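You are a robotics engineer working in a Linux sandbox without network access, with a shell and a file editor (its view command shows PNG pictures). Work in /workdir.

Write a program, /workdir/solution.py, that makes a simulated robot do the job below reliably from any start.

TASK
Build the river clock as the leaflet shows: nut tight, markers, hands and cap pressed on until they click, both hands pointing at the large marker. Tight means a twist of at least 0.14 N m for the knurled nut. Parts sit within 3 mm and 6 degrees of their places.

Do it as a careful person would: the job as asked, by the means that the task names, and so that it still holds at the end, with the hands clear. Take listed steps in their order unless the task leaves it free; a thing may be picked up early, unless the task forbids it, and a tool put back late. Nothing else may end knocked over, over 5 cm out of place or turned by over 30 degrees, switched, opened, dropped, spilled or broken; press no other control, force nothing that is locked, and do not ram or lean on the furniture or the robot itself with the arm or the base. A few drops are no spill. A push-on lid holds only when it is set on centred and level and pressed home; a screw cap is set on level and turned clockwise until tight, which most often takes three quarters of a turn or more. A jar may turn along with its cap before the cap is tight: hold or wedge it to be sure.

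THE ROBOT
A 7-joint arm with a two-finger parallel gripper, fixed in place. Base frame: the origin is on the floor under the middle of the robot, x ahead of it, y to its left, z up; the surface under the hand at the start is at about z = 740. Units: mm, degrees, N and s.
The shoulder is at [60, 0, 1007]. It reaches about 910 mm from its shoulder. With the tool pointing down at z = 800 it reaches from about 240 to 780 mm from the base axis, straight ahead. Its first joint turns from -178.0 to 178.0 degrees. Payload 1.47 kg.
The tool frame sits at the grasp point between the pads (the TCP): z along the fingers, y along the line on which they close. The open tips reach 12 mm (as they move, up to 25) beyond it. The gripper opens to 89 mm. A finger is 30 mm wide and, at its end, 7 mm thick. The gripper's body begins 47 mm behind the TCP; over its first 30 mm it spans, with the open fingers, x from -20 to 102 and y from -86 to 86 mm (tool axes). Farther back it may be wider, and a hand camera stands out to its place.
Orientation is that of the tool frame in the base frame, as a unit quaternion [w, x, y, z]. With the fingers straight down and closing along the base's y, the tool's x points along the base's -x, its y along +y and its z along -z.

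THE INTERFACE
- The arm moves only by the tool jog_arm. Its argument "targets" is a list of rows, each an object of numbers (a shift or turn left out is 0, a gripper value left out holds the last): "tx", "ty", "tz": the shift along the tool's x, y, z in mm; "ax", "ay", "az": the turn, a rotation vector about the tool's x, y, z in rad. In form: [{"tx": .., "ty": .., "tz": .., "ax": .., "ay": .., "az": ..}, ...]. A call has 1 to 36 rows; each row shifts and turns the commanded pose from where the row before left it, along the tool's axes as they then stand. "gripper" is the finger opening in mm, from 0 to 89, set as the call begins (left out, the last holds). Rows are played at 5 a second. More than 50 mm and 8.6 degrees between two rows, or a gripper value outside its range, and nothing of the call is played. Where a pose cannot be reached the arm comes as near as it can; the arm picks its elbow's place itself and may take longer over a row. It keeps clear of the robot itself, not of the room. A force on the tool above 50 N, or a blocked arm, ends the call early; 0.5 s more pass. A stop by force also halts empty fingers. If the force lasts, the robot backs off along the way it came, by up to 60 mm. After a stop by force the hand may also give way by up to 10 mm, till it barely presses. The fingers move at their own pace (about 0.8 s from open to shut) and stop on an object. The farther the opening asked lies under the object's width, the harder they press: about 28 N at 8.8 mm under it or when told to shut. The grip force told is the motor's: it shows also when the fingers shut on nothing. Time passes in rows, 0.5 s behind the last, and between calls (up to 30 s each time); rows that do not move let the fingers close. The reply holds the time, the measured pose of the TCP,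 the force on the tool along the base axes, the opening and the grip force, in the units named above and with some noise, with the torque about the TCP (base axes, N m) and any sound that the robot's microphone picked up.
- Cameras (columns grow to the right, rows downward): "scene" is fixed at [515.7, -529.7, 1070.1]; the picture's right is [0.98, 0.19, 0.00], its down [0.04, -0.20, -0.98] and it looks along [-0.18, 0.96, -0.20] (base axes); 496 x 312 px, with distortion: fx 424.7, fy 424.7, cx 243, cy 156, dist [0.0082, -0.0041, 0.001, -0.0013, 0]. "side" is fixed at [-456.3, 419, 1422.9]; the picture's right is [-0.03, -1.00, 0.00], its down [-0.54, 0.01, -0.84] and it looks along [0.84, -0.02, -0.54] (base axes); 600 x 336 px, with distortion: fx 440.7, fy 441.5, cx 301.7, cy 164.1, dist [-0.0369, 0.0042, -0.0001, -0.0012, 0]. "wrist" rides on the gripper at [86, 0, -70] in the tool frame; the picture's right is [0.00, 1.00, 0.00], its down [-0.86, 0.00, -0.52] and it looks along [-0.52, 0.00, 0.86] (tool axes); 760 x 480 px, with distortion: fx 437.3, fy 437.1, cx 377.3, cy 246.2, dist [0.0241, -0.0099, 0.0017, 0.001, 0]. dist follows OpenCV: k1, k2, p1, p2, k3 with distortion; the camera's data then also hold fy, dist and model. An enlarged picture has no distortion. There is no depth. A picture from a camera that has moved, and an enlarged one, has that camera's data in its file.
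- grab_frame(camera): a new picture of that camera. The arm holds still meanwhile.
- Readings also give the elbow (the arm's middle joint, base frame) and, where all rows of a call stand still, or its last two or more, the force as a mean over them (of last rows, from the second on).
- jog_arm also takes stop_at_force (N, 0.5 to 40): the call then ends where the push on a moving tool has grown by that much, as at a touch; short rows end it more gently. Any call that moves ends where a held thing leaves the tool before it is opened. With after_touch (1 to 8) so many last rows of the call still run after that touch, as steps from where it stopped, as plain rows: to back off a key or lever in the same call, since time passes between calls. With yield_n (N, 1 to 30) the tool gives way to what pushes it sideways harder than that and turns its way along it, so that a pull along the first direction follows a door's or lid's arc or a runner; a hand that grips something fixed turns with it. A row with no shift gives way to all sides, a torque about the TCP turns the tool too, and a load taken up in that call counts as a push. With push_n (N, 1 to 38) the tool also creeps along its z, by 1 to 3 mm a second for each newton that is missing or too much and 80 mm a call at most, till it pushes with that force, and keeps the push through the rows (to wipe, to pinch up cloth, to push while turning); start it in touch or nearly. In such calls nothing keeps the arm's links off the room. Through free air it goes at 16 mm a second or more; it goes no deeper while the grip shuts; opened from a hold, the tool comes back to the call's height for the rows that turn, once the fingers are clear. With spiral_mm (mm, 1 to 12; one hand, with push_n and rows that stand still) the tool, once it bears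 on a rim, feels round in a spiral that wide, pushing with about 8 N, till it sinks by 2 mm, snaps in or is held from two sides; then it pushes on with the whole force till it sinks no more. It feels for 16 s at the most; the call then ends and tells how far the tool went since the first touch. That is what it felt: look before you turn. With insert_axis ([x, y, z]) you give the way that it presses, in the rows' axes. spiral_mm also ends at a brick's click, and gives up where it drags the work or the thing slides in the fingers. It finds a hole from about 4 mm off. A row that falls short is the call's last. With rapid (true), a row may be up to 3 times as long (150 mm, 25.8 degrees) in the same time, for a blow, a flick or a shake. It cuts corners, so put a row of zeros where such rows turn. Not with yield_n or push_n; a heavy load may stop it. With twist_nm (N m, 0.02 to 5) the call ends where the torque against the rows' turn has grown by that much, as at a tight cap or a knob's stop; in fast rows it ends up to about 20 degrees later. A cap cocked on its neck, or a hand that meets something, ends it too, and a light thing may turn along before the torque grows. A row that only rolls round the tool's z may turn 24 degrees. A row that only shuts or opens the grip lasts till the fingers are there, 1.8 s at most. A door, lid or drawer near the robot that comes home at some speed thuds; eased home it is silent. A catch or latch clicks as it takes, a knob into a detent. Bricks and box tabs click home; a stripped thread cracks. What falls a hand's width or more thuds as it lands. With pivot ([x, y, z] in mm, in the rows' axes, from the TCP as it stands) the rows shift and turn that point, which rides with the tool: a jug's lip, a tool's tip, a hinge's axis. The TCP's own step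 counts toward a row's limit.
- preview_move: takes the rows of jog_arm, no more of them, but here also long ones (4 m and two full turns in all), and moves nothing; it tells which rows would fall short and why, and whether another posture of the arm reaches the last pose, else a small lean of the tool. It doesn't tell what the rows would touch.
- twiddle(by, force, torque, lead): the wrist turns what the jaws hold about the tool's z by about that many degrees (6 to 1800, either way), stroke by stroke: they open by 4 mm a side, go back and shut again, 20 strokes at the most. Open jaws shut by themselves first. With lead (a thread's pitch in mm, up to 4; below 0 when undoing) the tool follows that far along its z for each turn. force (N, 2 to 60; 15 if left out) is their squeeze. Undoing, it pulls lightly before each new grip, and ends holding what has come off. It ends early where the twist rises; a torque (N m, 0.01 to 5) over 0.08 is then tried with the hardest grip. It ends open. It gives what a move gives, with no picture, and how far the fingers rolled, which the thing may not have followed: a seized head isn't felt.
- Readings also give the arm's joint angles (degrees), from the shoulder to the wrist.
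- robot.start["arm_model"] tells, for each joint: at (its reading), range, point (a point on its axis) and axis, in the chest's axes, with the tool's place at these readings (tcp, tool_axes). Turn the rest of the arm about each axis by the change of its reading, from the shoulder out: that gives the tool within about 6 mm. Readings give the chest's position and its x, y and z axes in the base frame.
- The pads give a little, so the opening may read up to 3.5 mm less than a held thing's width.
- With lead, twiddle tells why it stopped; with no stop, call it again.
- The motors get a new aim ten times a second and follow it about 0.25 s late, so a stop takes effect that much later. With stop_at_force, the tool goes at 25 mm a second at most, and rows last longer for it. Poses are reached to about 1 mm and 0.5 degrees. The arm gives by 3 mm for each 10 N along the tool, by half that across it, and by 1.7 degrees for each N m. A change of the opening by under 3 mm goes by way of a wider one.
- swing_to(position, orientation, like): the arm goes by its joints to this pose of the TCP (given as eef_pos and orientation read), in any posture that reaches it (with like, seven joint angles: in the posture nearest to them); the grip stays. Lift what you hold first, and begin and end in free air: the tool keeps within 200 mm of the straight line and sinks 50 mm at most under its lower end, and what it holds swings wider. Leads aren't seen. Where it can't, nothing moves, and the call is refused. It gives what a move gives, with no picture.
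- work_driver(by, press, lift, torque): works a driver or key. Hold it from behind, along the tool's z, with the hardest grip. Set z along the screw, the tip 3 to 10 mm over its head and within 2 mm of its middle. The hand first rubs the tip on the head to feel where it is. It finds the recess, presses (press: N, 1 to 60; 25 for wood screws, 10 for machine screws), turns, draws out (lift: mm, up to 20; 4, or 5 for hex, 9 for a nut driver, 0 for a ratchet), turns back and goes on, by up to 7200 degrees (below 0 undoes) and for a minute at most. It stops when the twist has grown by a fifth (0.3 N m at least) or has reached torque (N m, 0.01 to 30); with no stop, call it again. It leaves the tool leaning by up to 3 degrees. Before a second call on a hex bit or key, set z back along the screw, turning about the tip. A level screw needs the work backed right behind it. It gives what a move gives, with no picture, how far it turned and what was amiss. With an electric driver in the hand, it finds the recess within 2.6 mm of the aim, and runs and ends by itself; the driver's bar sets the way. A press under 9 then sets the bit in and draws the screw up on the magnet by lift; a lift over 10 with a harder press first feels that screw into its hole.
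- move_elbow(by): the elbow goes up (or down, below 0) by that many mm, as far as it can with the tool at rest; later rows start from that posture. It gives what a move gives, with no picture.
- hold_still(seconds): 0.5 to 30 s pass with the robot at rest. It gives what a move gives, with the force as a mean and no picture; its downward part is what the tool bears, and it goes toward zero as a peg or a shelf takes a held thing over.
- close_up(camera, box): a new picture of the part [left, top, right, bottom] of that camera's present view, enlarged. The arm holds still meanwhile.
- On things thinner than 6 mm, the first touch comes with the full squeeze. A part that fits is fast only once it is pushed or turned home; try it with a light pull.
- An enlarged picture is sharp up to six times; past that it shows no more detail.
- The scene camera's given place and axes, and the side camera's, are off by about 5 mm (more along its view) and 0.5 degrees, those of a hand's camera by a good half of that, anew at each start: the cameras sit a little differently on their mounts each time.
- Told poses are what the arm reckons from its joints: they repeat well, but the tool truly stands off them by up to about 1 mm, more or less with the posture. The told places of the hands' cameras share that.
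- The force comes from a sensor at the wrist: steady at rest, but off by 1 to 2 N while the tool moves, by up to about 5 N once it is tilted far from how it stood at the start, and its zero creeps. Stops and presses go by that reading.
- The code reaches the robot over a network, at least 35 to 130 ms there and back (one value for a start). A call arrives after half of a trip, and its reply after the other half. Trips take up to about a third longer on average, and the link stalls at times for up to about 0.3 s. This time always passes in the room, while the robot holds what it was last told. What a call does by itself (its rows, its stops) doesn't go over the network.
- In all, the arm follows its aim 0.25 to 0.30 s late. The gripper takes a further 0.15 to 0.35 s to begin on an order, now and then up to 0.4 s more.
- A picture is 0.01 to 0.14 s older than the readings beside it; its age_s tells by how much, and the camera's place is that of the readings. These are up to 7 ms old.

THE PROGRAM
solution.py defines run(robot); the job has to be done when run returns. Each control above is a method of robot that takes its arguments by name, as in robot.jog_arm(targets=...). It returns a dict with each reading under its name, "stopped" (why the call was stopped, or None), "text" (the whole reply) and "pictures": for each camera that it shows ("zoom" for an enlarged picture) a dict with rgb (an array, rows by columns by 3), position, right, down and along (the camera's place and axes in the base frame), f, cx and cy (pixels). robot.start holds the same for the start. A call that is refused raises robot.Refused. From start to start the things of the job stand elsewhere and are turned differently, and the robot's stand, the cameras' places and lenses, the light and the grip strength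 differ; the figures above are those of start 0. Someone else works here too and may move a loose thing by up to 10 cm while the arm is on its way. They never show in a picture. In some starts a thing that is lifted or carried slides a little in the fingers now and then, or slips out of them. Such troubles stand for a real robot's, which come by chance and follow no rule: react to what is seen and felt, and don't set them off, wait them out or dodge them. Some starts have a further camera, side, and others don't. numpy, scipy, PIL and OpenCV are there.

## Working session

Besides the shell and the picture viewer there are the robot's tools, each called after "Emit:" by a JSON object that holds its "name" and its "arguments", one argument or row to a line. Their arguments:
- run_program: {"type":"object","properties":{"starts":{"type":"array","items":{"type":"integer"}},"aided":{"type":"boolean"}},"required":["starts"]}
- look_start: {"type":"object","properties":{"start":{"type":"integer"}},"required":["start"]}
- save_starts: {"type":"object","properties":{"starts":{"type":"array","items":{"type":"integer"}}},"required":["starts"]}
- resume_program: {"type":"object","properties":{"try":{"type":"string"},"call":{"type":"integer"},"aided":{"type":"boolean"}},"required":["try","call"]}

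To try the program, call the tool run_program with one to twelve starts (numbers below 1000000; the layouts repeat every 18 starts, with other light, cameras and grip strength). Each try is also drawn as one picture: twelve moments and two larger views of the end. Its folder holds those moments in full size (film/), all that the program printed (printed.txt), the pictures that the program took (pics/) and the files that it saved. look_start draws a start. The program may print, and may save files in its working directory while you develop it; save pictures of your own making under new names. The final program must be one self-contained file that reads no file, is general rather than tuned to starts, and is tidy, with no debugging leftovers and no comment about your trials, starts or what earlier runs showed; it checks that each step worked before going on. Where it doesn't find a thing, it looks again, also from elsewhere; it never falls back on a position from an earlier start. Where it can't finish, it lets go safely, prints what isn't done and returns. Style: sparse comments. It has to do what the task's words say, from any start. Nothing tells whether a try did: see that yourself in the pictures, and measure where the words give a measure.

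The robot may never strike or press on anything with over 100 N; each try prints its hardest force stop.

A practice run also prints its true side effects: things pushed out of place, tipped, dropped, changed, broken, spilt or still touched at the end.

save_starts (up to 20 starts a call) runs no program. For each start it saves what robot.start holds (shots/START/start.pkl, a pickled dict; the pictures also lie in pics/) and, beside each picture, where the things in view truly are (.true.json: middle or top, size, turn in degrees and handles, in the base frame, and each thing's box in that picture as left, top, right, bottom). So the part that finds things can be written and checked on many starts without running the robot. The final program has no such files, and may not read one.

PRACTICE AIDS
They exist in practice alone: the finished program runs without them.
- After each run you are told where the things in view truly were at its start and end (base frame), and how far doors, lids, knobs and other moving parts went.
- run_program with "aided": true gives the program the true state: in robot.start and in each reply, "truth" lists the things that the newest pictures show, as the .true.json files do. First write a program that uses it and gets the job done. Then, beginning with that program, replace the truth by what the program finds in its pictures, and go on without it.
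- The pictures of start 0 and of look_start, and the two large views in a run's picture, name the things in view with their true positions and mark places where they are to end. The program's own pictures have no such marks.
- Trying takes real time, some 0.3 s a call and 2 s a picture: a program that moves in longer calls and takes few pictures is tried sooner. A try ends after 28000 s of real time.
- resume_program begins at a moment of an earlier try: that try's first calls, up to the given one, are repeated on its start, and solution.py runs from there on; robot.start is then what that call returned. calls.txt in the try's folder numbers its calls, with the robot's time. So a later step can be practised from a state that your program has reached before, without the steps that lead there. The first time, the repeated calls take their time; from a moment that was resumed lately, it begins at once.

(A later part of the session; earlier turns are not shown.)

```bash
cd /workdir/src; cat a_core.py b_edge.py c_map.py
```

```text
"""Builds the river clock: movement, face, washer, nut, markers, hour hand, minute hand, cap."""
import math
from collections import namedtuple

import cv2
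import numpy as np
from scipy import ndimage
from scipy.optimize import least_squares
from scipy.spatial.transform import Rotation

UP = np.array([0., 0., 1.])
TABLE = 740.


class Trouble(Exception):
    pass


def rot(axis, deg):
    return Rotation.from_rotvec(np.asarray(axis, float) * math.radians(deg)).as_matrix()


def rot_z(deg):
    return rot(UP, deg)


def heading(deg):
    return np.array([math.cos(math.radians(deg)), math.sin(math.radians(deg)), 0.])


def bearing(v):
    return math.degrees(math.atan2(v[1], v[0]))


def wrap(deg, period=360.):
    return (deg + period / 2) % period - period / 2


def unit(v):
    return v / np.linalg.norm(v, axis=-1, keepdims=True)


def apart(a, b):
    return np.linalg.norm((a - b)[..., :2], axis=-1)


def at_height(point, z):
    return np.array([point[0], point[1], z], float)


def ramp(values, low, high):
    return np.clip((values - low) / (high - low), 0, 1)


class View:
    """A picture with its camera; mount is the correction of the camera's place (mm) and turn (degrees)."""

    def __init__(self, pic, tool, mount):
        self.rgb = np.ascontiguousarray(pic['rgb'], np.float32)
        self.tone = cv2.GaussianBlur(np.log(self.rgb + 20), (0, 0), .8)
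        self.told = (np.array(pic['position'], float),
                     Rotation.from_matrix(np.array([pic['right'], pic['down'], pic['along']], float).T).as_matrix())
        self.f = np.array([pic['f'], pic.get('fy', pic['f'])], float)
        self.c = np.array([pic['cx'], pic['cy']], float)
        self.dist = np.array(pic.get('dist', [0] * 5), float)
        self.size = np.array(self.rgb.shape[1::-1])
        self.tool = tool
        self.correct(mount)

    def correct(self, mount):
        pos, axes = self.told
        self.pos = pos + axes @ mount[:3]
        self.axes = axes @ rot(mount[3:], 1)

    def project(self, points):
        q = (np.asarray(points) - self.pos) @ self.axes
        depth = np.maximum(q[..., 2], 1.)
        x, y = np.clip(q[..., 0] / depth, -1.6, 1.6), np.clip(q[..., 1] / depth, -1.6, 1.6)
        k1, k2, p1, p2, k3 = self.dist
        r2 = x * x + y * y
        gain = 1 + r2 * (k1 + r2 * (k2 + r2 * k3))
        return self.c + self.f * np.stack([x * gain + 2 * p1 * x * y + p2 * (r2 + 2 * x * x),
                                           y * gain + 2 * p2 * x * y + p1 * (r2 + 2 * y * y)], -1)

    def scale(self, point):
        return self.f[0] / max((point - self.pos) @ self.axes[:, 2], 1.)

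    def inside(self, pixels, margin=0.):
        return np.all((pixels >= margin) & (pixels <= self.size - 1 - margin), axis=-1)

    def sample(self, pixels, image):
        pixels = np.asarray(pixels, np.float32)
        return cv2.remap(image, pixels[..., 0], pixels[..., 1], cv2.INTER_LINEAR, borderMode=cv2.BORDER_REPLICATE)


# Edge models are rows of a point and the edge's direction there.

def line(a, b, spacing):
    a, b = np.array(a, float), np.array(b, float)
    n = max(2, int(np.linalg.norm(b - a) / spacing))
    return np.hstack([a + (b - a) * ((np.arange(n) + .5) / n)[:, None], np.tile(unit(b - a), (n, 1))])


def chain(corners, z, spacing):
    return np.vstack([line((*a, z), (*b, z), spacing) for a, b in zip(corners, corners[1:])])


def ring(radius, z, spacing=.7, centre=(0., 0.)):
    a = np.linspace(0, 2 * np.pi, max(10, int(6 * radius / spacing)), endpoint=False)
    c, s = np.cos(a), np.sin(a)
    return np.stack([centre[0] + radius * c, centre[1] + radius * s, 0 * a + z, -s, c, 0 * a], 1)


def placed(edges, pos, axes):
    return np.hstack([edges[:, :3] @ axes.T + pos, edges[:, 3:] @ axes.T])


def turned(sections, extra=(), spacing=.7):
    """The edges that an eye sees of a part made of (radius, bottom, top) cylinders."""
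    def model(eye):
        edges = list(extra)
        for radius, low, high in sections:
            edges += [ring(radius, z, spacing) for z in (low, high)]
            if math.hypot(*eye[:2]) > 2 * radius:
                for side in (-1, 1):
                    foot = radius * heading(bearing(eye) + side * math.degrees(math.acos(radius / math.hypot(*eye[:2]))))
                    edges.append(line(foot + low * UP, foot + high * UP, spacing))
        edges = np.vstack(edges)
        points = edges[:, :3]
        rays = eye - points + 1e-6
        nearest = -(points[:, :2] * rays[:, :2]).sum(1) / (rays[:, :2] ** 2).sum(1)
        seen = np.ones(len(edges), bool)
        for radius, low, high in sections:
            ends = np.sort([(z - points[:, 2]) / rays[:, 2] for z in (low + .05, high - .05)], axis=0).clip(0, 1)
            closest = points + np.clip(nearest, *ends)[:, None] * rays
            seen &= (ends[1] <= ends[0]) | (np.hypot(*closest[:, :2].T) > radius - .01)
        return edges[seen]
    return model


def find_edges(view, edges, reach):
    """For each model point: the picture's edge across it, the normal there and the edge's strength."""
    pixels = view.project(edges[:, :3])
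    along = view.project(edges[:, :3] + .2 * edges[:, 3:]) - pixels + 1e-9
    normals = unit(along[:, ::-1] * [1, -1])
    span = max(reach * view.scale(edges[:, :3].mean(0)), 1.5)
    steps = np.arange(-math.ceil(2 * span) - 4, math.ceil(2 * span) + 5) / 2
    strip = view.sample(pixels[:, None] + steps[:, None] * normals[:, None], view.tone)
    strength = np.linalg.norm(ndimage.gaussian_filter1d(strip, 1.5, axis=1, order=1), axis=2)
    peak = (strength >= np.roll(strength, 1, 1)) & (strength > np.roll(strength, -1, 1)) & (np.abs(steps) <= span)
    best = np.clip(np.argmax(peak * np.sqrt(strength) * np.exp(-(steps / span) ** 2), 1), 1, len(steps) - 2)
    rows = np.arange(len(edges))
    low, top, high = (strength[rows, best + k] for k in (-1, 0, 1))
    offset = steps[best] + .25 * np.clip((high - low) / np.maximum(2 * top - low - high, 1e-9), -1, 1)
    return pixels + offset[:, None] * normals, normals, top * peak[rows, best] * view.inside(pixels, 3)


Fit = namedtuple('Fit', 'pos axes share count')


def fit_edges(views, model, pos, axes, spread, reaches=(2.5, 1.2, .6, .4), frame=np.eye(3)):
    """Shift and turn a model, by about spread (mm and degrees along frame), onto the edges in the pictures."""
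    spread = np.array(spread, float)
    free = np.eye(6)[spread > 0] * spread

    def pose(x):
        change = x @ free
        return pos + frame @ change[:3], rot(frame @ change[3:], 1) @ axes

    x = np.zeros(len(free))
    for reach in reaches:
        p, r = pose(x)
        marks = []
        for view in views:
            edges = model((view.pos - p) @ r)
            found, normals, strength = find_edges(view, placed(edges, p, r), reach)
            weight = np.sqrt(np.minimum(strength / (np.percentile(strength, 60) + 1e-6), 1))
            marks.append((view, edges[:, :3], found, normals / view.scale(p), weight, strength))

        def offsets(y):
            q, s = pose(y)
            return np.concatenate([((v.project(e @ s.T + q) - f) * n).sum(1) for v, e, f, n, _, _ in marks])

        weights = np.concatenate([m[4] for m in marks])
        x = least_squares(lambda y: np.r_[offsets(y) * weights, y * reach / 4], x, loss='cauchy', f_scale=reach / 4, max_nfev=8).x
    strength = np.concatenate([m[5] for m in marks])
    grain = max(.25, .7 / views[0].scale(pos))
    good = (np.abs(offsets(x)) < grain) * ramp(strength, .004, .012)
    return Fit(*pose(x), float(good.mean()), len(good))


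def tip_reach(width):
    return math.sqrt(55. ** 2 - (width / 2 - 9) ** 2) - 30.


def clear_of_fingers(view):
    mask = np.ones(view.rgb.shape[:2], np.uint8)
    pos, axes, width = view.tool
    for side in (-1, 1):
        for thickness, start in ((8, 1), (15, -10), (22, -36)):
            corners = np.array([(x, side * (width / 2 + y), tip_reach(width) + z)
                                for x in (-15.5, 15.5) for y in (-1, thickness) for z in (start, -60)])
            cv2.fillConvexPoly(mask, cv2.convexHull(view.project(pos + corners @ axes.T).astype(np.int32)), 0)
    return cv2.erode(mask, np.ones((7, 7), np.uint8)).astype(np.float32)


def bench_colour(view):
    """Logarithm of the commonest warm colour in the picture."""
    logs = np.log(cv2.GaussianBlur(view.rgb, (0, 0), 1.5)[::4, ::4].reshape(-1, 3) + 4)
    logs = logs[logs[:, 0] - logs[:, 2] >= min(.35, np.percentile(logs[:, 0] - logs[:, 2], 90))]
    colour = np.median(logs, 0)
    for _ in range(4):
        off = logs - colour
        off = np.abs(off - .7 * off.mean(1, keepdims=True)).max(1)
        colour = np.median(logs[off <= max(.09, off.min())], 0)
    return colour


def tints(view, colour):
    """Brightness, green over red and blue over green, all against the bench."""
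    logs = np.log(cv2.GaussianBlur(view.rgb, (0, 0), .8) + 4) - colour.astype(np.float32)
    return np.dstack([logs.mean(2), logs[..., 1] - logs[..., 0], logs[..., 2] - logs[..., 1]])


def light(t):
    return t[..., 0]


def bench(t):
    return ramp(np.hypot(t[..., 1], .6 * t[..., 2]), .08, .04)


def pale(t):
    return ramp(t[..., 1], .025, .06) * ramp(t[..., 2], .3, .2) * ramp(t[..., 0], -.05, .15)


def walnut(t):
    return ramp(t[..., 2] - t[..., 1], .08, .13) * ramp(t[..., 1], .15, .08)


def grey(t):
    return ramp(t[..., 1], .1, .18) * ramp(t[..., 2], .1, .22) * ramp(t[..., 2], .75, .55)


def black(t):
    return grey(t) * ramp(t[..., 0], .25, .05)


def white(t):
    return grey(t) * ramp(t[..., 0], 0., .25)


def red(t):
    return ramp(t[..., 1], -.18, -.3)


def blue(t):
    return ramp(t[..., 2], .45, .65) * ramp(t[..., 1], .35, .55)


def brass(t):
    return ramp(t[..., 2], -.1, -.3)


def shiny(t):
    return np.maximum(brass(t), ramp(t[..., 1], .14, .22) * ramp(t[..., 0], .2, .4))


def wooden(t):
    return np.maximum(bench(t), pale(t)) * (1 - shiny(t))


def box(x0, x1, y0, y1):
    return lambda x, y: (x >= x0) & (x <= x1) & (y >= y0) & (y <= y1)


def band(inner, outer, centres=((0., 0.),)):
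    return lambda x, y: np.any([np.abs(np.hypot(x - c[0], y - c[1]) - (inner + outer) / 2) <= (outer - inner) / 2 for c in centres], 0)


def rim(x0, x1, y0, y1, gap, width):
    return lambda x, y: (box(x0 - gap - width, x1 + gap + width, y0 - gap - width, y1 + gap + width)(x, y)
                         & ~box(x0 - gap, x1 + gap, y0 - gap, y1 + gap)(x, y))


def grid(centre, half, step, z):
    x, y = np.meshgrid(*[np.arange(-half, half + step / 2, step)] * 2)
    return np.dstack([x + centre[0], y + centre[1], np.full_like(x, z, float)])


Pattern = namedtuple('Pattern', 'size period terms')


class Survey:
    """Pictures of the bench, laid onto level planes to search them for patterns of (colour, region, weight) terms."""

    def __init__(self, views, colour=None):
        self.views = views
        self.tints = [tints(v, bench_colour(v) if colour is None else colour) for v in views]
        self.clear = [clear_of_fingers(v) for v in views]

    def shares(self, colours, points):
        """How much of each colour the points show, trusting steep views most."""
        total, sums = 1e-9, [0] * len(colours)
        for view, tint, clear in zip(self.views, self.tints, self.clear):
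            pixels = view.project(points)
            weight = (view.sample(pixels, clear) > .99) * view.inside(pixels, 1) * unit(view.pos - points)[..., 2] ** 6
            sample = view.sample(pixels, tint)
            total, sums = total + weight, [s + colour(sample) * weight for s, colour in zip(sums, colours)]
        return [(s / total).astype(np.float32) for s in sums]

    def scores(self, pattern, points, yaws):
        step = points[0, 1, 0] - points[0, 0, 0]
        colours = list(dict.fromkeys(term[0] for term in pattern.terms))
        shares = self.shares(colours, points)
        x, y = np.meshgrid(*[np.arange(-round(pattern.size / step), round(pattern.size / step) + 1) * step] * 2)
        best, turn = np.full(points.shape[:2], -9.), np.zeros(points.shape[:2])
        for yaw in yaws:
            c, s, _ = heading(yaw)
            score = 0
            for share, colour in zip(shares, colours):
                masks = [(region(c * x + s * y, c * y - s * x), weight) for kind, region, weight in pattern.terms if kind is colour]
                kernel = sum(mask * weight / max(mask.sum(), 1) for mask, weight in masks).astype(np.float32)
                score = score + cv2.filter2D(share, -1, kernel, borderType=cv2.BORDER_CONSTANT)
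            best, turn = np.maximum(best, score), np.where(score > best, yaw, turn)
        return best, turn

    def near(self, pattern, centre, reach, step, yaws):
        """Score, place and yaw of the best match within reach of centre."""
        points = grid(centre, pattern.size + reach, step, centre[2])
        score, yaw = self.scores(pattern, points, yaws)
        at = np.unravel_index(np.argmax(np.where(apart(points, centre) <= reach, score, -9)), score.shape)
        return float(score[at]), points[at], float(yaw[at])

    def find(self, pattern, centre, reach, step):
        turn = min(pattern.period, math.degrees(1.5 * step / pattern.size))
        _, pos, yaw = self.near(pattern, centre, reach, step, np.arange(0, pattern.period, turn))
        return self.near(pattern, pos, 2.5 * step, step / 3, yaw + turn * np.linspace(-1, 1, 9))

    def peaks(self, pattern, points, allowed, least, spacing, most):
        """Places of a round pattern, best first."""
        score, found = np.where(allowed, self.scores(pattern, points, [0])[0], -9), []
        while score.max() > least and len(found) < most:
            found.append(points[np.unravel_index(score.argmax(), score.shape)])
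            score[apart(points, found[-1]) < spacing] = -9
        return found
```

```bash
cd /workdir/src; cat d_parts.py e_arm.py
```

```text
DOTS = np.array([62 * heading(a) for a in (30, 60, 120, 150, 210, 240, 300, 330)])
CORNERS = ((1, 1), (-1, 1), (-1, -1), (1, -1))


def river(x, y):
    return (np.hypot(x, y) < 82) & (np.abs(y - 24.5 * np.sin(x / 39)) < 14)


def hand_pattern(tip):
    def body(x, y, grown=0):
        return band(0, 7 + grown)(x, y) | box(0, tip - 5 + 2 * grown, -3 - grown, 3 + grown)(x, y)
    return Pattern(tip + 14, 360, [(pale, band(3.5, 7), .45), (pale, box(8, tip - 12, -3, 3), .3), (pale, box(tip - 16, tip - 6, -2, 2), .25),
                                   (pale, lambda x, y: body(x, y, 8) & ~body(x, y, 4), -1.2),
                                   (pale, box(tip + 1, tip + 9, -2, 2), -.3), (brass, body, -.5)])


PATTERNS = {
    'jig': Pattern(150, 360, [(red, box(-38, 38, -88, -75), .4), (pale, box(-98, 98, -70, 98), .4), (bench, rim(-100, 100, -95, 100, 2, 10), .2)]),
    'leaflet': Pattern(252, 360, [(white, box(-208, 208, 1, 9), .45), (bench, box(-208, 208, -11, -2), .25),
                                  (bench, lambda x, y: box(213, 250, -4, 5)(np.abs(x), y), .15),
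                                  (white, lambda x, y: box(170, 208, 1, 9)(np.abs(x), y), .15)]),
    'face': Pattern(100, 360, [(blue, river, .5), (walnut, lambda x, y: (np.hypot(x, y) < 82) & (y > -72) & (np.abs(y) > 42), .5),
                               (walnut, lambda x, y: (np.hypot(x, y) < 96) & ((np.hypot(x, y) > 87) | (y < -76)), -.4)]),
    'dots': Pattern(72, 360, [(light, band(0, 2, DOTS), 1), (light, band(3.5, 6, DOTS), -1),
                              (light, band(4.2, 5.5, [(0, 62)]), -.2), (light, band(4.2, 5.5, [(0, -62)]), .2)]),
    'block': Pattern(115, 180, [(pale, box(-99, 99, -21, 21), .5), (bench, box(-100, 100, 24, 32), .2), (bench, box(-100, 100, -32, -24), .2),
                                (bench, lambda x, y: box(102, 110, -22, 22)(np.abs(x), y), .1), (pale, rim(-100, 100, -22, 22, 5, 7), -1.2)]),
    'movement': Pattern(62, 90, [(black, box(-27, 27, -27, 27), .6), (wooden, rim(-28, 28, -28, 28, 1, 7), .2),
                                 (wooden, rim(-28, 28, -28, 28, 8, 8), .2)]),
    'washer': Pattern(20, 1, [(grey, band(7, 11.5), 1), (grey, band(0, 3.5), -.4), (wooden, band(15, 20), .8)]),
    'nut': Pattern(20, 1, [(shiny, band(6.5, 10.5), 1), (shiny, band(0, 3), -.5), (shiny, band(15, 19), -1)]),
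    'stud': Pattern(20, 1, [(shiny, band(0, 5.5), 1), (shiny, band(11, 15), -1), (wooden, band(13, 19), .3)]),
    'hub': Pattern(16, 1, [(pale, band(3.5, 6.5), 1), (pale, band(11, 15), -1.3), (brass, band(0, 7), -.5)]),
    'hour hand': hand_pattern(38),
    'minute hand': hand_pattern(51),
}

SHAFT = [(5, 33, 43.5), (3, 45, 54), (2, 54, 63), (1.1, 63, 68)]


def movement_edges(eye):
    """The shaft and the case's silhouette."""
    sides = [placed(line((28, -23, 0), (28, 23, 0), 1.), UP * (.7 if eye @ heading(a) > 28 else 17.), rot_z(a)) for a in (0, 90, 180, 270)]
    return turned(SHAFT, sides, .5)(eye)


def jig_edges(_):
    bracket = [(13.7, 29.7), (13.7, 37.7), (37.7, 37.7), (37.7, 13.7), (29.7, 13.7)]
    return np.vstack([chain([(a * x, b * y) for x, y in bracket], 6, 1.5) for a, b in CORNERS]
                     + [ring(7, 17.5, 1.5, (50 * a, 50 * b)) for a, b in CORNERS])


def blade(root, shoulder, tip):
    return chain([root, shoulder, (tip, 0), (shoulder[0], -shoulder[1]), (root[0], -root[1])], 2, 1.)


# tips: how far above the part's foot the finger tips take it.
Shape = namedtuple('Shape', 'width height tips sections edges')


def round_shape(sections, tips, *extra):
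    return Shape(2 * max(s[0] for s in sections), sections[-1][2], tips, sections, turned(sections, extra))


SHAPES = {
    'movement': Shape(56, 18, 8, [], movement_edges),
    'washer': round_shape([(12.5, 0, 2)], -2, ring(5.5, 2)),
    'nut': round_shape([(11, 0, 9)], 2, ring(5.3, 9)),
    'small marker': round_shape([(3.8, .4, 7), (6, 7, 16.3)], 9, ring(5.3, 17)),
    'large marker': round_shape([(5.8, .4, 7), (8, 7, 16.3)], 9, ring(7.3, 17)),
    'cap': round_shape([(6, 0, 8.7)], 1.5, ring(5.2, 9.5), ring(1.4, 0)),
    'hour hand': round_shape([(8, 0, 7.8)], 1.5, ring(3.3, 8), blade((8, 4), (26.6, 5), 38)),
    'minute hand': round_shape([(7, 0, 7.8)], 1.5, ring(2.3, 8), blade((7, 2.9), (36, 3.4), 51)),
}
SHAPES['stud'] = SHAPES['large marker']
STUDS = ('small marker', 'large marker', 'cap')
HANDS = ('hour hand', 'minute hand')

# Obstacles are upright prisms: x, y, half length, half width, corner radius, height.
SOLIDS = {
    'jig': [(0, 3, 100, 97.5, 0, 0), (0, -81.5, 40, 6.5, 0, 27)] + [(50 * a, 50 * b, 0, 0, 7, 18) for a, b in CORNERS]
           + [(26 * a, 26 * b, 12, 12, 0, 6) for a, b in CORNERS],
    'leaflet': [(0, 100 + 6.5 * k, 214, 102 - 6.5 * k, 0, 27 * (k + 1)) for k in range(10)],
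    'block': [(0, 0, 101, 23, 0, 17)],
    'rest': [(0, 0, 50, 62, 0, 24)],
    'face': [(0, 0, 0, 0, 85, 14)],
    'movement': [(0, 0, 28, 28, 0, 18), (0, 0, 0, 0, 6, 74)],
    'hour hand': [(0, 0, 0, 0, 8, 8), (21, 0, 17, 5, 0, 2)],
    'minute hand': [(0, 0, 0, 0, 7, 8), (27, 0, 24, 4, 0, 2)],
}


class Thing:
    """pos is the middle of the foot; the axes' z runs from foot to top and their x along a hand's blade."""

    def __init__(self, kind, pos, axes=np.eye(3)):
        self.kind, self.pos, self.axes = kind, np.array(pos, float), axes
        self.fitted = False

    @property
    def yaw(self):
        return bearing(self.axes[:, 0])

    @property
    def middle(self):
        return self.pos + self.axes[:, 2] * SHAPES[self.kind].height / 2

    @property
    def standing(self):
        return self.axes[2, 2] > .9

    def spot(self, x, y, z=0.):
        return self.pos + self.axes @ [x, y, z]

    def solids(self):
        """Rows of x, y, yaw, half length, half width, corner radius, top."""
        if self.kind in SOLIDS:
            return [(*self.spot(x, y)[:2], self.yaw, *size, self.pos[2] + top) for x, y, *size, top in SOLIDS[self.kind]]
        shape = SHAPES[self.kind]
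        if abs(self.axes[2, 2]) > .9:
            return [(*self.middle[:2], 0, 0, 0, shape.width / 2, self.middle[2] + shape.height / 2)]
        return [(*self.middle[:2], bearing(self.axes[:, 2]), shape.height / 2, shape.width / 2, 0, self.middle[2] + shape.width / 2)]


def gaps(things, points):
    """For each point and solid: the level distance between them, and how far the point lies under the solid's top."""
    x, y, yaw, length, width, radius, top = np.array([s for thing in things for s in thing.solids()]).T
    c, s = np.cos(np.radians(yaw)), np.sin(np.radians(yaw))
    dx, dy = points[:, :1] - x, points[:, 1:2] - y
    along, across = np.abs(c * dx + s * dy) - length, np.abs(c * dy - s * dx) - width
    distance = np.hypot(np.maximum(along, 0), np.maximum(across, 0)) + np.minimum(np.maximum(along, across), 0) - radius
    return distance, top - points[:, 2:]


def shell(xs, ys, zs, step):
    points = np.stack(np.meshgrid(*[np.linspace(a, b, 1 + math.ceil((b - a) / step)) for a, b in (xs, ys, zs)]), -1).reshape(-1, 3)
    return points[((points == points.min(0)) | (points == points.max(0))).any(1)]


BODY = np.vstack([shell((-20, 37), (-52, 52), (-150, -48), 21), shell((37, 110), (-45, 45), (-102, -62), 21),
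                  shell((-56, -20), (-25, 25), (-124, -87), 25), shell((-45, 45), (-45, 45), (-300, -150), 45)])


def tool_points(width):
    tip = tip_reach(width)
    knuckle = min(52, 86 - width / 2)
    section = [(0, tip), (3.5, tip), (7, tip), (7, tip - 9), (14, tip - 10), (14, tip - 22), (14, tip - 35), (30, tip - 42),
               (knuckle, -44), (knuckle, -60)]
    return np.vstack([BODY, [(x, side * (width / 2 + y), z) for x in np.linspace(-15, 15, 7) for y, z in section for side in (-1, 1)]])


def upright(yaw, lean=0.):
    """Tool pointing down with its camera toward yaw; lean swings the fingers toward that side."""
    return rot_z(yaw) @ np.diag([1., -1., -1.]) @ rot([0, 1, 0], lean)


def yaw_and_lean(axes):
    yaw = bearing(axes[:, 1]) + 90
    return yaw, math.degrees(math.atan2(axes[:, 2] @ heading(yaw), -axes[2, 2]))


def sideways(yaw, dip, side):
    """Tool pointing along yaw, dipped, closing up and down; camera on its left (side 1) or right."""
    z = heading(yaw) * math.cos(math.radians(dip)) - UP * math.sin(math.radians(dip))
    x = side * heading(yaw + 90)
    return np.array([x, np.cross(z, x), z]).T


class Kinematics:
    def __init__(self, start):
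        model = start['arm_model']
        chest, origin = np.array(start['chest axes'], float).T, np.array(start['chest position'], float)
        self.zero, self.limits = np.array(model['at'], float), np.array(model['range'], float)
        self.points = np.array(model['point']) @ chest.T + origin
        self.axes = unit(np.array(model['axis']) @ chest.T)
        self.tcp = chest @ model['tcp'] + origin
        self.tool = Rotation.from_matrix(chest @ np.array(model['tool_axes']).T).as_matrix()
        self.cross = [np.cross(np.eye(3), a) for a in self.axes]
        self.shoulder = self.points[1]

    def forward(self, joints):
        turn, shift, points, axes = np.eye(3), np.zeros(3), np.zeros((7, 3)), np.zeros((7, 3))
        for i, a in enumerate(np.radians(joints - self.zero)):
            points[i], axes[i], k = turn @ self.points[i] + shift, turn @ self.axes[i], self.cross[i]
            turn = turn @ (np.eye(3) + math.sin(a) * k + (1 - math.cos(a)) * k @ k)
            shift = points[i] - turn @ self.points[i]
        return turn @ self.tcp + shift, turn @ self.tool, points, axes

    def solve(self, pos, axes, seed):
        """Joint angles near the seed with the elbow up, or None."""
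        joints = np.array(seed, float)
        for step in range(45):
            p, r, points, directions = self.forward(joints)
            error = np.r_[(pos - p) / 300, Rotation.from_matrix(axes @ r.T).as_rotvec()]
            if step > 8 and np.abs(error).max() < 1e-3:
                return joints
            jac = np.vstack([np.cross(directions, p - points).T / 300, directions.T])
            inverse = jac.T @ np.linalg.inv(jac @ jac.T + 1e-4 * np.eye(6))
            change = inverse @ error
            if step < 12:
                change -= (np.eye(7) - inverse @ jac)[2] * math.radians(joints[2]) * .7
            change *= min(1., .4 / max(np.abs(change).max(), 1e-9))
            joints = np.clip(joints + np.degrees(change), self.limits[:, 0] + 6, self.limits[:, 1] - 6)
        return None

    def azimuth(self, pos):
        return bearing(pos - self.shoulder)

    def posture(self, pos, axes):
        azimuth = self.azimuth(pos - 200 * axes[:, 2])
        if abs(axes[2, 1]) < .5:
            return self.solve(pos, axes, [azimuth, 10, 0, 100, 0, 60, wrap(azimuth - yaw_and_lean(axes)[0])])
        across = wrap(bearing(axes[:, 2]) - azimuth)
        side = np.sign(np.cross(axes[:, 2], axes[:, 0])[2])
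        return self.solve(pos, axes, [azimuth, 30, 0, 130, math.copysign(180 - abs(across), across), 75, 80 * side])

    def reaches(self, pos, axes):
        return self.posture(pos + 20 * heading(self.azimuth(pos)), axes) is not None


class Arm:
    def __init__(self, robot):
        self.robot, self.kin = robot, Kinematics(robot.start)
        self.mount = np.zeros(6)
        self.sounds = ''
        self.read(robot.start)
        self.aim = self.pos, self.axes
        self.lens = self.look()
        self.lens_place = (self.lens.pos - self.pos) @ self.axes, self.axes.T @ self.lens.axes

    def read(self, reply):
        w, x, y, z = reply['orientation']
        self.pos, self.axes = np.array(reply['eef_pos'], float), Rotation.from_quat([x, y, z, w]).as_matrix()
        self.force = np.array(reply.get('mean force', reply['wrist_force']), float)
        self.torque = np.array(reply['torque'], float)
        self.width = reply['grip_width']
        self.sounds += str(reply.get('heard') or '')
        self.reply = reply

    def jog(self, poses, step=45., turn=8.5, rest=0, **options):
        """Straight lines through the poses; False if the arm stopped or fell short."""
        rows, (p, r) = [], self.aim
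        for pos, axes in poses:
            spin = Rotation.from_matrix(r.T @ axes).as_rotvec()
            n = max(1, math.ceil(max(np.linalg.norm(pos - p) / step, np.degrees(np.linalg.norm(spin)) / turn)))
            for _ in range(n):
                rows.append(dict(zip(('tx', 'ty', 'tz', 'ax', 'ay', 'az'), map(float, np.r_[(pos - p) @ r, spin] / n))))
                r = r @ Rotation.from_rotvec(spin / n).as_matrix()
            p = pos
        rows += [{'tx': 0.}] * rest
        self.aim = np.array(p, float), r
        for first in range(0, len(rows), 36):
            self.read(self.robot.jog_arm(targets=rows[first:first + 36], **options))
            if self.reply['stopped'] or 'out of reach' in self.reply['text']:
                self.aim = self.pos, self.axes
                return False
        return True

    def true_up(self):
        """In free air: let the reckoned aim follow the readings, as the robot's own aim drifts from it."""
        pos, axes = self.aim
        self.aim = pos + .7 * (self.pos - pos), Rotation.from_rotvec(.4 * Rotation.from_matrix(self.axes @ axes.T).as_rotvec()).as_matrix() @ axes

    def move(self, pos, axes=None, **options):
        return self.jog([(np.array(pos, float), self.aim[1] if axes is None else axes)], **options)

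    def rise(self, height, **options):
        return self.move(self.aim[0] + height * UP, **options)

    def grip(self, width, rest=1):
        self.jog([], rest=rest, gripper=float(np.clip(width, 0, 89)))
        return self.width

    def swing(self, pos, axes):
        joints = self.kin.posture(pos, axes)
        if joints is None:
            return False
        x, y, z, w = Rotation.from_matrix(axes).as_quat()
        try:
            self.read(self.robot.swing_to(position=[float(v) for v in pos], orientation=[float(v) for v in (w, x, y, z)],
                                          like=[float(v) for v in joints]))
        except self.robot.Refused:
            return False
        self.aim = self.pos, self.axes
        return not self.reply['stopped']

    def look(self):
        return View(self.robot.grab_frame(camera='wrist')['pictures']['wrist'], (self.pos, self.axes, self.width), self.mount)

    def close_up(self, point, half):
        """Enlarged picture that holds a ball of that radius round the point."""
        lens = self.lens
        lens.told = self.pos + self.axes @ self.lens_place[0], self.axes @ self.lens_place[1]
        lens.correct(self.mount)
        span = np.minimum(np.array([lens.size[0] / lens.size[1], 1.]) * half * lens.scale(point), lens.size / 2)
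        centre = np.clip(lens.project(point), span, lens.size - span)
        reply = self.robot.close_up(camera='wrist', box=[int(round(v)) for v in np.r_[centre - span, centre + span]])
        return View(reply['pictures']['zoom'], (self.pos, self.axes, self.width), self.mount)
```

```bash
cd /workdir/src; cat f_bench.py
```

```text
Grasp = namedtuple('Grasp', 'pos yaw lean opening clearance')


def find_dot(view, point):
    """Pixel of the white dot within a few mm of the point, or None."""
    offsets = grid((0, 0), 5, .25, 0)
    radius = apart(offsets, 0)
    for attempt in range(3):
        pixels = view.project(point + offsets)
        if not view.inside(pixels).all():
            return None
        patch = view.sample(pixels, view.rgb)[..., 0]
        if attempt == 0:
            point = point + offsets[np.unravel_index(cv2.GaussianBlur(patch, (0, 0), 6).argmax(), patch.shape)]
            continue
        high, low = np.median(patch[radius < 1.3]), np.median(patch[(radius > 3.7) & (radius < 5)])
        if high < 1.25 * low + 2:
            return None
        weight = ramp((patch - low) / (high - low), .3, .7) * (radius < 4)
        point = point + (weight[..., None] * offsets).sum((0, 1)) / weight.sum()
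    return view.project(point) if 14 < weight.sum() / 16 < 27 else None


class Bench:
    """What stands where, and how the arm gets about among it."""

    def __init__(self, robot):
        self.arm = Arm(robot)
        self.things = []
        self.held = None
        self.colour = None
        self.free = np.zeros((0, 3))
        self.surveys = 0

    def one(self, kind):
        return next((t for t in self.things if t.kind == kind), None)

    def hull(self, width):
        points = tool_points(width)
        if self.held is None:
            return points
        shape = SHAPES[self.held.kind]
        load = shell(*[(-shape.width / 2, shape.width / 2)] * 2, (0, shape.height), 10)
        if self.held.kind in HANDS:
            load = np.vstack([load, line((0, 0, 0), (55, 0, 0), 8)[:, :3]])
        return np.vstack([points, self.held.pos + load @ self.held.axes.T])

    def clearance(self, pos, axes, width, skip=()):
        distance, depth = gaps([t for t in self.things if t not in skip], pos + tool_points(width) @ axes.T)
        return np.where(depth > -1.5, distance, 99).min()

    def floor(self, points):
        supports = [t for t in self.things if t.kind in ('jig', 'block', 'face')]
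        flat = np.reshape(points, (-1, 3))
        distance, depth = gaps(supports, flat)
        return np.where(distance < 0, depth + flat[:, 2:], TABLE).max(1).reshape(np.shape(points)[:-1])

    def go(self, pos, axes, width=None, margin=11.):
        """Travel as low as the things on the way allow, turning the way that the wrist can."""
        arm, (start, turn) = self.arm, self.arm.aim
        (yaw, lean), (yaw_end, lean_end) = yaw_and_lean(turn), yaw_and_lean(axes)
        azimuth, azimuth_end = arm.kin.azimuth(start), arm.kin.azimuth(pos)
        spin = azimuth_end - azimuth + wrap(yaw_end - azimuth_end) - wrap(yaw - azimuth)
        rows = max(1, math.ceil(apart(pos, start) / 40), math.ceil(math.hypot(spin, lean_end - lean) / 8.4))
        poses = [(start + (pos - start) * s, upright(yaw + spin * s, lean + (lean_end - lean) * s)) for s in np.linspace(0, 1, 3 * rows + 1)]
        hull, lows = self.hull(max(arm.width, width or 0)), []
        for p, r in poses:
            points = p + hull @ r.T
            distance, depth = gaps(self.things, points)
            lows.append(p[2] + max(np.where(distance < margin, depth, -999).max(), TABLE - points[:, 2].min()) + margin)
        lows = ndimage.maximum_filter1d(np.array(lows), 7)
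        lows = np.minimum(np.maximum.accumulate(lows), np.maximum.accumulate(lows[::-1])[::-1])
        route = [(at_height(p, max(p[2], low)), r) for (p, r), low in zip(poses, lows)][::3]
        route = route[:1] * (2 if route[0][0][2] > start[2] + 2 else 0) + route[1:]
        if route[-1][0][2] > pos[2] + 2:
            route.append(route[-1])
        options = {} if width is None else {'gripper': float(width)}
        if not arm.jog(route + [(pos, axes)], rest=1, **options):
            raise Trouble('the arm was stopped on its way')
        arm.true_up()

    def viewpoint(self, target, yaw, lean, distance):
        """Pose that has the target in the middle of the picture, or as nearly as the arm reaches."""
        axes, (place, turn) = upright(yaw, lean), self.arm.lens_place
        pos = target - axes @ (place + distance * turn[:, 2])
        for _ in range(20):
            if self.arm.kin.reaches(pos, axes):
                break
            pos = pos - 15 * heading(self.arm.kin.azimuth(pos))
        return pos, axes

    def overhead(self, target, yaw):
        return self.viewpoint(at_height(target, TABLE), yaw, 31, 500)

    def find_jig(self):
        arm = self.arm
        azimuth = arm.kin.azimuth(arm.pos)
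        arm.move(at_height(arm.pos, 1130), gripper=89.)
        for turn in (15, 45, 75, -15, -45, 105, -75, 135, -105):
            centre = arm.kin.shoulder + 500 * heading(azimuth + turn)
            if abs(azimuth + turn) < 140 and arm.swing(*self.overhead(centre, azimuth + turn)):
                view = arm.look()
                score, pos, yaw = Survey([view]).find(PATTERNS['jig'], at_height(centre, 756), 400, 6.)
                if score > .7:
                    self.colour = bench_colour(view)
                    self.things.append(Thing('jig', at_height(pos, TABLE + 12), rot_z(yaw)))
                    return
        raise Trouble('the jig is not in sight')

    def survey(self):
        """Look over the whole bench, each time from other places."""
        jig, views = self.one('jig'), []
        x, y = ((0, 0), (70, -70), (-70, 70))[self.surveys % 3]
        self.surveys += 1
        for along in (370, 120, -140):
            self.go(*self.overhead(jig.spot(along + x, y), jig.yaw + 90), width=89)
            views.append(self.arm.look())
        self.map_fixtures(Survey(views))
        if not self.arm.mount.any() and self.one('face'):
            self.calibrate()
            for view in views:
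                view.correct(self.arm.mount)
            self.map_fixtures(Survey(views), ('jig', 'leaflet', 'block', 'movement'))
        self.map_parts(Survey(views))

    def map_fixtures(self, survey, kinds=('jig', 'leaflet', 'face', 'block', 'movement')):
        # kind: height of what is seen, height of the foot, grid step, least score
        searches = {'jig': (16, 12, 6, .7), 'leaflet': (0, 0, 6, .65), 'face': (38, 24, 6, .55), 'block': (17, 0, 6, .5), 'movement': (18, 0, 5, .6)}
        for kind in kinds:
            known, (seen, foot, step, least) = self.one(kind), searches[kind]
            if known and known.fitted:
                continue
            centre = at_height(self.one('jig').spot(0 if kind == 'jig' else 70, 0), TABLE + seen)
            score, pos, yaw = survey.find(PATTERNS[kind], centre, {'jig': 30, 'leaflet': 330}.get(kind, 520), step)
            if score > least:
                self.things = [t for t in self.things if t is not known] + [Thing(kind, at_height(pos, TABLE + foot), rot_z(yaw))]

    def map_parts(self, survey):
        before = [t for t in self.things if t.kind in SHAPES and t.kind != 'movement' and not t.fitted]
        self.things = [t for t in self.things if t not in before]
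        jig = self.one('jig')
        points = grid(jig.spot(70, 0), 520, 2., TABLE)
        points[..., 2] = self.floor(points) + 8
        allowed = np.all([apart(points, jig.spot(88 * a, 2.5 + 85.5 * b)) > 9 for a, b in CORNERS], 0)

        def exclude(thing, margin):
            allowed[gaps([thing], points.reshape(-1, 3))[0].min(1).reshape(allowed.shape) < margin] = False

        def add(kind, place, yaw=0.):
            self.things.append(Thing(kind, at_height(place, self.floor(place)), rot_z(yaw)))
            exclude(self.things[-1], 5)

        for thing in self.things:
            if thing.kind in ('leaflet', 'face', 'movement') and not thing.fitted:
                exclude(thing, 9)
            elif thing.kind == 'movement':
                allowed &= apart(points, thing.pos) > 20
            elif thing.kind in SHAPES:
                exclude(thing, 4)
        for kind, least in (('washer', .9), ('nut', .42)):
            for place in [] if self.one(kind) else survey.peaks(PATTERNS[kind], points, allowed, least, 20, 1):
                add(kind, place)
        hubs = survey.peaks(PATTERNS['hub'], points, allowed & (np.abs(points[..., 2] - TABLE - 22) > 6), .25, 14, 5)
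        matches = [(*survey.find(PATTERNS[kind], hub - 4 * UP, 2, 2.), kind) for hub in hubs for kind in HANDS if not self.one(kind)]
        for score, place, yaw, kind in sorted(matches, key=lambda m: -m[0]):
            if score > .45 and not self.one(kind) and all(apart(place, t.pos) > 10 for t in self.things if t.kind in HANDS):
                add(kind, place, yaw)
        for place in survey.peaks(PATTERNS['stud'], points, allowed, .65 if self.surveys == 1 else .55, 13, 8):
            same = [t for t in before if t.kind in STUDS and apart(t.middle, place) < 5]
            self.things += same[:1] or [Thing('stud', at_height(place, self.floor(place)))]
        coarse = points[::4, ::4]
        self.free = coarse[ndimage.uniform_filter(survey.shares([bench], coarse)[0], 11) > .9] - 8 * UP

    def sight_dots(self, view, face):
        """The face's dots that the picture shows, as places on the face and pixels."""
        yaws = [face.yaw + a + b for a in np.arange(-12, 12.1, 1.5) for b in (0, 180)]
        _, top, yaw = Survey([view], self.colour).near(PATTERNS['dots'], face.spot(0, 0, 14), 14, 1., yaws)
        pixels = [find_dot(view, top + dot @ rot_z(yaw).T) for dot in DOTS]
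        seen = [k for k, p in enumerate(pixels) if p is not None]
        if len(seen) >= 4:
            face.pos, face.axes = top - 14 * UP, rot_z(yaw)
            return [(view, DOTS[seen], np.array([pixels[k] for k in seen]))]
        return []

    def fit_face(self, face, sights, mount_spread=1e-3):
        """Fit the face's pose, and the camera's mount if allowed to, to sighted dots; gives the misfit in pixels."""
        mount, top = self.arm.mount, face.spot(0, 0, 14)

        def misfit(x):
            for view, _, _ in sights:
                view.correct(mount + mount_spread * x[4:] * [1, 1, 1, .1, .1, .1])
            return np.concatenate([(view.project(top + x[:3] + dots @ rot_z(face.yaw + x[3]).T) - pixels).ravel()
                                   for view, dots, pixels in sights] + [x[2:3] * (1 if mount_spread > 1 else .1), x[4:]])

        fit = least_squares(misfit, np.zeros(10), loss='soft_l1', f_scale=.3)
        face.pos, face.axes = face.pos + fit.x[:3], rot_z(face.yaw + fit.x[3])
        self.arm.mount = mount + (mount_spread > 1) * mount_spread * fit.x[4:] * [1, 1, 1, .1, .1, .1]
        return np.percentile(np.abs(fit.fun[:-7]), 80)

    def calibrate(self):
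        """Find how the hand camera sits from views of the face's dots."""
        face, sights = self.one('face'), []
        azimuth = self.arm.kin.azimuth(face.pos)
        for turn, aside in ((125, 0), (0, -75), (0, 75), (-125, 0)):
            self.go(*self.viewpoint(face.spot(0, 0, 14) + aside * heading(azimuth - 90) - abs(aside) / 3 * heading(azimuth),
                                    azimuth + turn, 0, 230), width=89)
            sights += self.sight_dots(self.arm.look(), face)
        if len(sights) < 3 or self.fit_face(face, sights, 8.) > .6:
            self.arm.mount = np.zeros(6)

    def plan_grasp(self, thing, yaws=None, tips=None, leans=(0, 12, 22, 32), offsets=(0, -7, 7)):
        """The reachable grasp with the most room round the fingers, upright where that is possible."""
        shape, kin = SHAPES[thing.kind], self.arm.kin
        azimuth, current = kin.azimuth(thing.pos), yaw_and_lean(self.arm.aim[1])[0]
        yaws = azimuth + np.arange(-135, 136, 15) if yaws is None else [y for y in yaws if abs(wrap(y - azimuth)) < 150]
        low = min(thing.pos[2], thing.spot(0, 0, shape.height)[2]) if abs(thing.axes[2, 2]) > .9 else thing.middle[2] - shape.width / 2
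        contact = at_height(thing.middle, low + (shape.tips if tips is None else tips))
        for lean in leans:
            options = []
            for yaw in yaws:
                axes = upright(yaw, lean)
                for offset in offsets if lean == 0 or thing.kind == 'movement' else (-7,):
                    pos = contact - axes @ [offset, 0, tip_reach(shape.width)]
                    pos[2] += max(0, low + min(shape.tips, 1) - contact[2] + (15 + offset) * math.sin(math.radians(lean))) + .7
                    for gap in (13, 7):
                        room = self.clearance(pos, axes, shape.width + gap, [thing])
                        cost = abs(wrap(yaw - azimuth)) / 120 + abs(wrap(yaw - current)) / 240 + abs(offset) / 4 + (gap < 10)
                        options.append((min(room, 4.5) - cost, Grasp(pos, yaw, lean, shape.width + gap, room)))
            for _, grasp in sorted(options, key=lambda o: -o[0])[:12]:
                axes = upright(grasp.yaw, lean)
                if grasp.clearance > -1 and kin.reaches(grasp.pos, axes) and kin.reaches(grasp.pos + 55 * UP, axes):
                    return grasp
        return None

    def close_ups(self, target, yaw, lean, distance, half, width):
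        """Two enlarged pictures of the target, the second with the camera toward yaw."""
        views, last = [], self.viewpoint(target, yaw, lean, distance)
        current, azimuth = yaw_and_lean(self.arm.aim[1])[0], self.arm.kin.azimuth(target)
        side = math.copysign(1, wrap(current - azimuth) - wrap(yaw - azimuth))
        for turn in (70 * side, -70 * side, 40 * side, -40 * side):
            pose = self.viewpoint(target, yaw + turn, lean, distance)
            if abs(wrap(yaw - azimuth) + turn) < 155 and self.clearance(*pose, width) > 12:
                self.go(*pose, width=width)
                views.append(self.arm.close_up(target, half))
                break
        self.go(*last, width=width)
        return views + [self.arm.close_up(target, half)]
```

```bash
cd /workdir/src; for f in z_dbg.py x1.py lab.py show.py ed.py b.sh l.sh t2.py; do echo "#### $f"; cat $f; done; ls ../runs | tail -20; nproc; free -g
```

```text
#### z_dbg.py
import builtins, pickle, sys, time as _time
_log = open('log.txt', 'w')
_STD = ('time','eef_pos','orientation','wrist_force','torque','grip_width','grip_force','joint angles','elbow','chest position','chest axes','mean force',"joints allow a turn about the tool's z of")
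np.set_printoptions(precision=2, suppress=True, linewidth=200)
JOINTS = False
def log(*a):
    builtins.print(*a, file=_log); _log.flush()
def _f(v, n=1): return ','.join('%.*f' % (n, x) for x in v)
def short(l):
    return l.replace('the force on the tool changed by as much as was asked', 'TOUCH').replace("; the commanded pose now lies on the row's line, as far along as the tool got", '')
_read = Arm.read; CALLS = [-1]
def _traced(a, r):
    _read(a, r); CALLS[0] += 1
    fr = sys._getframe(1); names = []
    while fr and len(names) < 3 and fr.f_code.co_name not in ('run', '<module>'):
        if fr.f_code.co_name not in ('jog', 'move', 'rise', 'wrapped'): names.append(fr.f_code.co_name)
        fr = fr.f_back
    d = (a.pos - a.aim[0]).round(1) if hasattr(a, 'aim') else ''
    log(' #%d %.0f' % (CALLS[0], r['time']), '<'.join(names[:2]), _f(a.pos), 'y%.1f,%.1f' % tuple(wrap(np.array(yaw_and_lean(a.axes)))), 'd', _f(d), 'F', _f(a.force), 'T', _f(a.torque, 2), 'w', r['grip_width'], round(r['grip_force']),
        *(['j', _f(r['joint angles'], 0)] if JOINTS else []), *[short(l) for l in r['text'].split('\n') if l.split(':')[0] not in _STD])
Arm.read = _traced
TRUTH = {}
class _Spy:
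    def __init__(self, robot): self.r = robot; self.start = robot.start; self.Refused = robot.Refused
    def __getattr__(self, name):
        def call(**k):
            r = getattr(self.r, name)(**k)
            if name in ('grab_frame', 'close_up'): CALLS[0] += 1; TRUTH['last'] = r.get('truth', [])
            return r
        return call
_init = Arm.__init__
Arm.__init__ = lambda self, robot: _init(self, _Spy(robot))
def pack(v):
    return dict(pic=dict(rgb=v.rgb.astype(np.uint8), position=v.told[0], right=v.told[1][:, 0], down=v.told[1][:, 1], along=v.told[1][:, 2], f=v.f[0], fy=v.f[1], cx=v.c[0], cy=v.c[1], dist=v.dist), tool=v.tool)
_kept = open('keep.pkl', 'wb')
def keep(name, bench, views, **more):
    pickle.dump(dict(name=name, views=[pack(v) for v in views], mount=bench.arm.mount, colour=bench.colour, truth=TRUTH.get('last'),
                     things=[(t.kind, t.pos, t.axes, t.fitted) for t in bench.things], **more), _kept); _kept.flush()
def spy(bench, P, half, cam='scene'):
    robot = bench.arm.robot
    v = View(robot.start['pictures'][cam] if cam in robot.start['pictures'] else robot.grab_frame(camera=cam)['pictures'][cam], None, np.zeros(6))
    u = v.project(np.array(P, float)); h = half * v.scale(np.array(P, float)); w = h * v.size[0] / v.size[1]
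    return View(robot.close_up(camera=cam, box=[int(max(0, u[0] - w)), int(max(0, u[1] - h)), int(min(v.size[0], u[0] + w)), int(min(v.size[1], u[1] + h))])['pictures']['zoom'], None, np.zeros(6))
def show_things(b):
    for t in b.things: log('   ', t.kind, _f(t.pos), 'yaw %.1f' % t.yaw, '' if t.standing else 'AXIS ' + _f(t.axes[:, 2], 2), 'fitted' * t.fitted)
def after(cls, name, then):
    f = getattr(cls, name)
    def wrapped(self, *a, **k):
        t = _time.process_time(); r = f(self, *a, **k); then(self, r, _time.process_time() - t, *a, **k); return r
    setattr(cls, name, wrapped)
after(Bench, 'map_parts', lambda b, r, t, s: (log('parts %.1fs' % t), show_things(b), keep('survey', b, s.views)))
after(Bench, 'map_fixtures', lambda b, r, t, s, *a: log('fixtures %.1fs' % t))
after(Bench, 'fit_face', lambda b, r, t, f, s, *a: log('face', _f(f.pos, 2), '%.2f' % f.yaw, [len(x[1]) for x in s], 'misfit %.2f' % r, 'mount', _f(b.arm.mount, 3)))
#### x1.py
def run(robot):
    b = Bench(robot); arm = b.arm
    b.find_jig(); b.survey()
    jig = b.one('jig')
    keep('jig', b, b.close_ups(jig.spot(0, 0, 6), jig.yaw + 90, 0, 185, 62, 89))
    todo = [t for t in b.things if t.kind in SHAPES]
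    while todo:
        t = min(todo, key=lambda t: apart(t.pos, arm.pos)); todo.remove(t)
        if t.kind == 'washer': t.pos[2] = 766
        g = b.plan_grasp(t, {'movement': t.yaw + np.arange(0, 360, 90), 'hour hand': [t.yaw], 'minute hand': [t.yaw]}.get(t.kind)) or b.plan_grasp(t, tips=3.5)
        log(t.kind, g)
        if g is None: continue
        target, dist, half = {'movement': (t.spot(0, 0, 25), 200, 55), 'hour hand': (t.spot(12, 0, 4), 170, 32), 'minute hand': (t.spot(18, 0, 4), 170, 38)}.get(t.kind, (t.spot(0, 0, 7), 165, 23))
        keep(t.kind, b, b.close_ups(target, g.yaw, g.lean, dist, half, max(g.opening, 40)), guess=(t.pos, t.axes))
#### lab.py
import time, pickle, glob, sys
for f in ('a_core','b_edge','c_map','d_parts','e_arm','f_bench','g_job'):
    if glob.glob('/workdir/src/%s.py'%f): exec(compile(open('/workdir/src/%s.py'%f).read(),f,'exec'))
sys.path.append('/workdir/dev')
from data import survey as old_survey, truth as old_truth
from viz import tile
np.set_printoptions(precision=1,suppress=True,linewidth=200)
def sviews(s,keys=('s0','s1','s2')):
    S=old_survey(s)
    return [View(S[k],(np.array(S[k]['tcp']),np.array(S[k]['R']),88.7),np.zeros(6)) for k in keys]
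def start(s): return pickle.load(open(f'/workdir/shots/{s}/start.pkl','rb'))
def foot(t):
    p=np.array(t['centre'],float); p[2]=t['foot_top_z'][0]
    return p-{'hour hand':15,'minute hand':22,'clock face':5.5}.get(t['name'],0)*heading(t['yaw']+90)
def rundir(r):
    g=sorted(glob.glob('/workdir/runs/*' if r is None else '/workdir/runs/%s'%r)); return g[-1]
def kept(r=None):
    f=open(rundir(r)+'/keep.pkl','rb'); out=[]
    while True:
        try: k=pickle.load(f)
        except Exception: return out
        out.append(k)
def views_of(k): return [View(v['pic'],v['tool'],k['mount'] if v['tool'] is not None else np.zeros(6)) for v in k['views']]
def small(rgb,w,text='',gamma=.7):
    im=(255*(np.asarray(rgb)[...,::-1]/255.)**gamma).astype(np.uint8)
    im=cv2.resize(im,(w,int(w*im.shape[0]/im.shape[1])),interpolation=cv2.INTER_AREA); cv2.putText(im,text,(4,14),0,.5,(0,255,255),1); return im
def drawn(v,edges,colour=(0,255,0)):
    im=v.rgb.astype(np.uint8).copy()
    for u in v.project(edges[:,:3]): cv2.circle(im,(int(u[0]*8),int(u[1]*8)),12,colour,-1,cv2.LINE_AA,3)
    return im
def bench_of(k,s=0):
    b=(Job if 'Job' in globals() else Bench).__new__(Job if 'Job' in globals() else Bench); b.things=[]; b.colour=k['colour']; b.held=None; b.surveys=1
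    for kind,p,a,f in k['things']: t=Thing(kind,p,a); t.fitted=f; b.things.append(t)
    return b
import json
def pic_view(run,n,width=6,mount=np.zeros(6)):
    f=sorted(glob.glob(rundir(run)+'/pics/%s*.png'%n))[-1]; p=json.load(open(f[:-4]+'.json')); p['rgb']=cv2.imread(f)[...,::-1]
    v=View(p,None,mount); axes=v.told[1]@np.array([[0,1,0],[-.856,0,-.517],[-.517,0,.856]])
    v.tool=(v.told[0]-axes@[86,0,-70],axes,width); return v
#### show.py
from lab import *
a=sys.argv[1:]; o=dict(cols=3,w=520,run=None,gamma=.7)
while a and '=' in a[0]:
    k,v=a.pop(0).split('='); o[k]=v if k=='run' else eval(v)
K=kept(o['run']); ims=[]
for n in a:
    if n[0].isdigit(): ims.append(small(cv2.imread(sorted(glob.glob(rundir(o['run'])+'/pics/%s*.png'%n))[-1])[...,::-1],o['w'],n,o['gamma']))
    else:
        name,_,idx=n.partition(':'); ks=[k for k in K if k['name'].startswith(name)]
        for k in (ks if not idx else [ks[int(idx)]]): ims+=[small(v['pic']['rgb'],o['w'],k['name'],o['gamma']) for v in k['views']]
cv2.imwrite('/workdir/m1.png',tile(ims,o['cols']))
#### ed.py
def sub(f,a,b):
    s=open(f).read(); assert s.count(a)==1,(f,a,s.count(a)); open(f,'w').write(s.replace(a,b))
def method(f,name,text,indent='    '):
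    """replace a def (method or function) by text"""
    import re
    s=open(f).read(); m=re.search(r'^%sdef %s\(.*?(?=^\n*%s\S|^\n*\S|\Z)'%(indent,name,'' if False else indent+'(?=def |@)' if indent else ''),s[0:],re.S|re.M) if False else None
    lines=s.split('\n'); i=[k for k,l in enumerate(lines) if l.startswith(indent+'def '+name+'(')]; assert len(i)==1,(name,i); i=i[0]; j=i+1
    while j<len(lines) and (not lines[j].strip() or lines[j].startswith(indent+' ')): j+=1
    while not lines[j-1].strip(): j-=1
    open(f,'w').write('\n'.join(lines[:i]+(text.strip('\n').split('\n') if text else [])+lines[j+(0 if text else 1):]))
#### b.sh
#!/bin/bash
cd /workdir/src; cat a_core.py b_edge.py c_map.py d_parts.py e_arm.py f_bench.py $(ls g_job.py 2>/dev/null) "$@" > ../solution.py; python3 -m py_compile ../solution.py
#### l.sh
#!/bin/bash
cd /workdir; d=$(ls -d runs/* | tail -1); echo $d; cut -c1-${1:-200} $d/log.txt
#### t2.py
from lab import *
jigs=pickle.load(open('../dev/jigs.pkl','rb'))
NAMES={'clock face':'face','clock movement':'movement','drilled block':'block','knurled nut':'nut'}
for s in map(int,sys.argv[1:]):
    b=Bench.__new__(Bench); b.things=[Thing('jig',at_height(jigs[s][1],752),rot_z(jigs[s][2]))]; b.surveys=1
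    S=Survey(sviews(s)); t0=time.time(); b.map_fixtures(S); t1=time.time(); b.map_parts(S); t2=time.time()
    T=[t for t in old_truth(s) if t['name']!='drying rest']; out=[]
    for t in b.things:
        if t.kind in('jig','leaflet'): out.append(t.kind); continue
        c=min(T,key=lambda c:apart(foot(c),t.pos)); d=apart(foot(c),t.pos)
        ok=d<10 and (NAMES.get(c['name'],c['name'])==t.kind or t.kind=='stud' and ('marker' in c['name'] or 'cap' in c['name']))
        if ok: T.remove(c)
        if not ok: out.append('FALSE %s %s'%(t.kind,t.pos))
        elif t.kind in HANDS: out.append('%.0f/%.0f'%(d,wrap(t.yaw-c['yaw']-90)))
    print(s,out,'missed',[c['name'] for c in T if c['name']!='leaflet'],len(b.free),'%.1f %.1f'%(t1-t0,t2-t1),flush=True)
009_start0
010_start0
011_start0
012_start0
013_start0
014_start0
015_start0
016_start0
017_start0
018_start0
019_start0
020_start0
021_start0
022_start0
022_start9
023_start14
023_start15
023_start16
023_start22
023_start9
2
               total        used        free      shared  buff/cache   available
Mem:               3           0           3           0           0           3
Swap:              0           0           0
```

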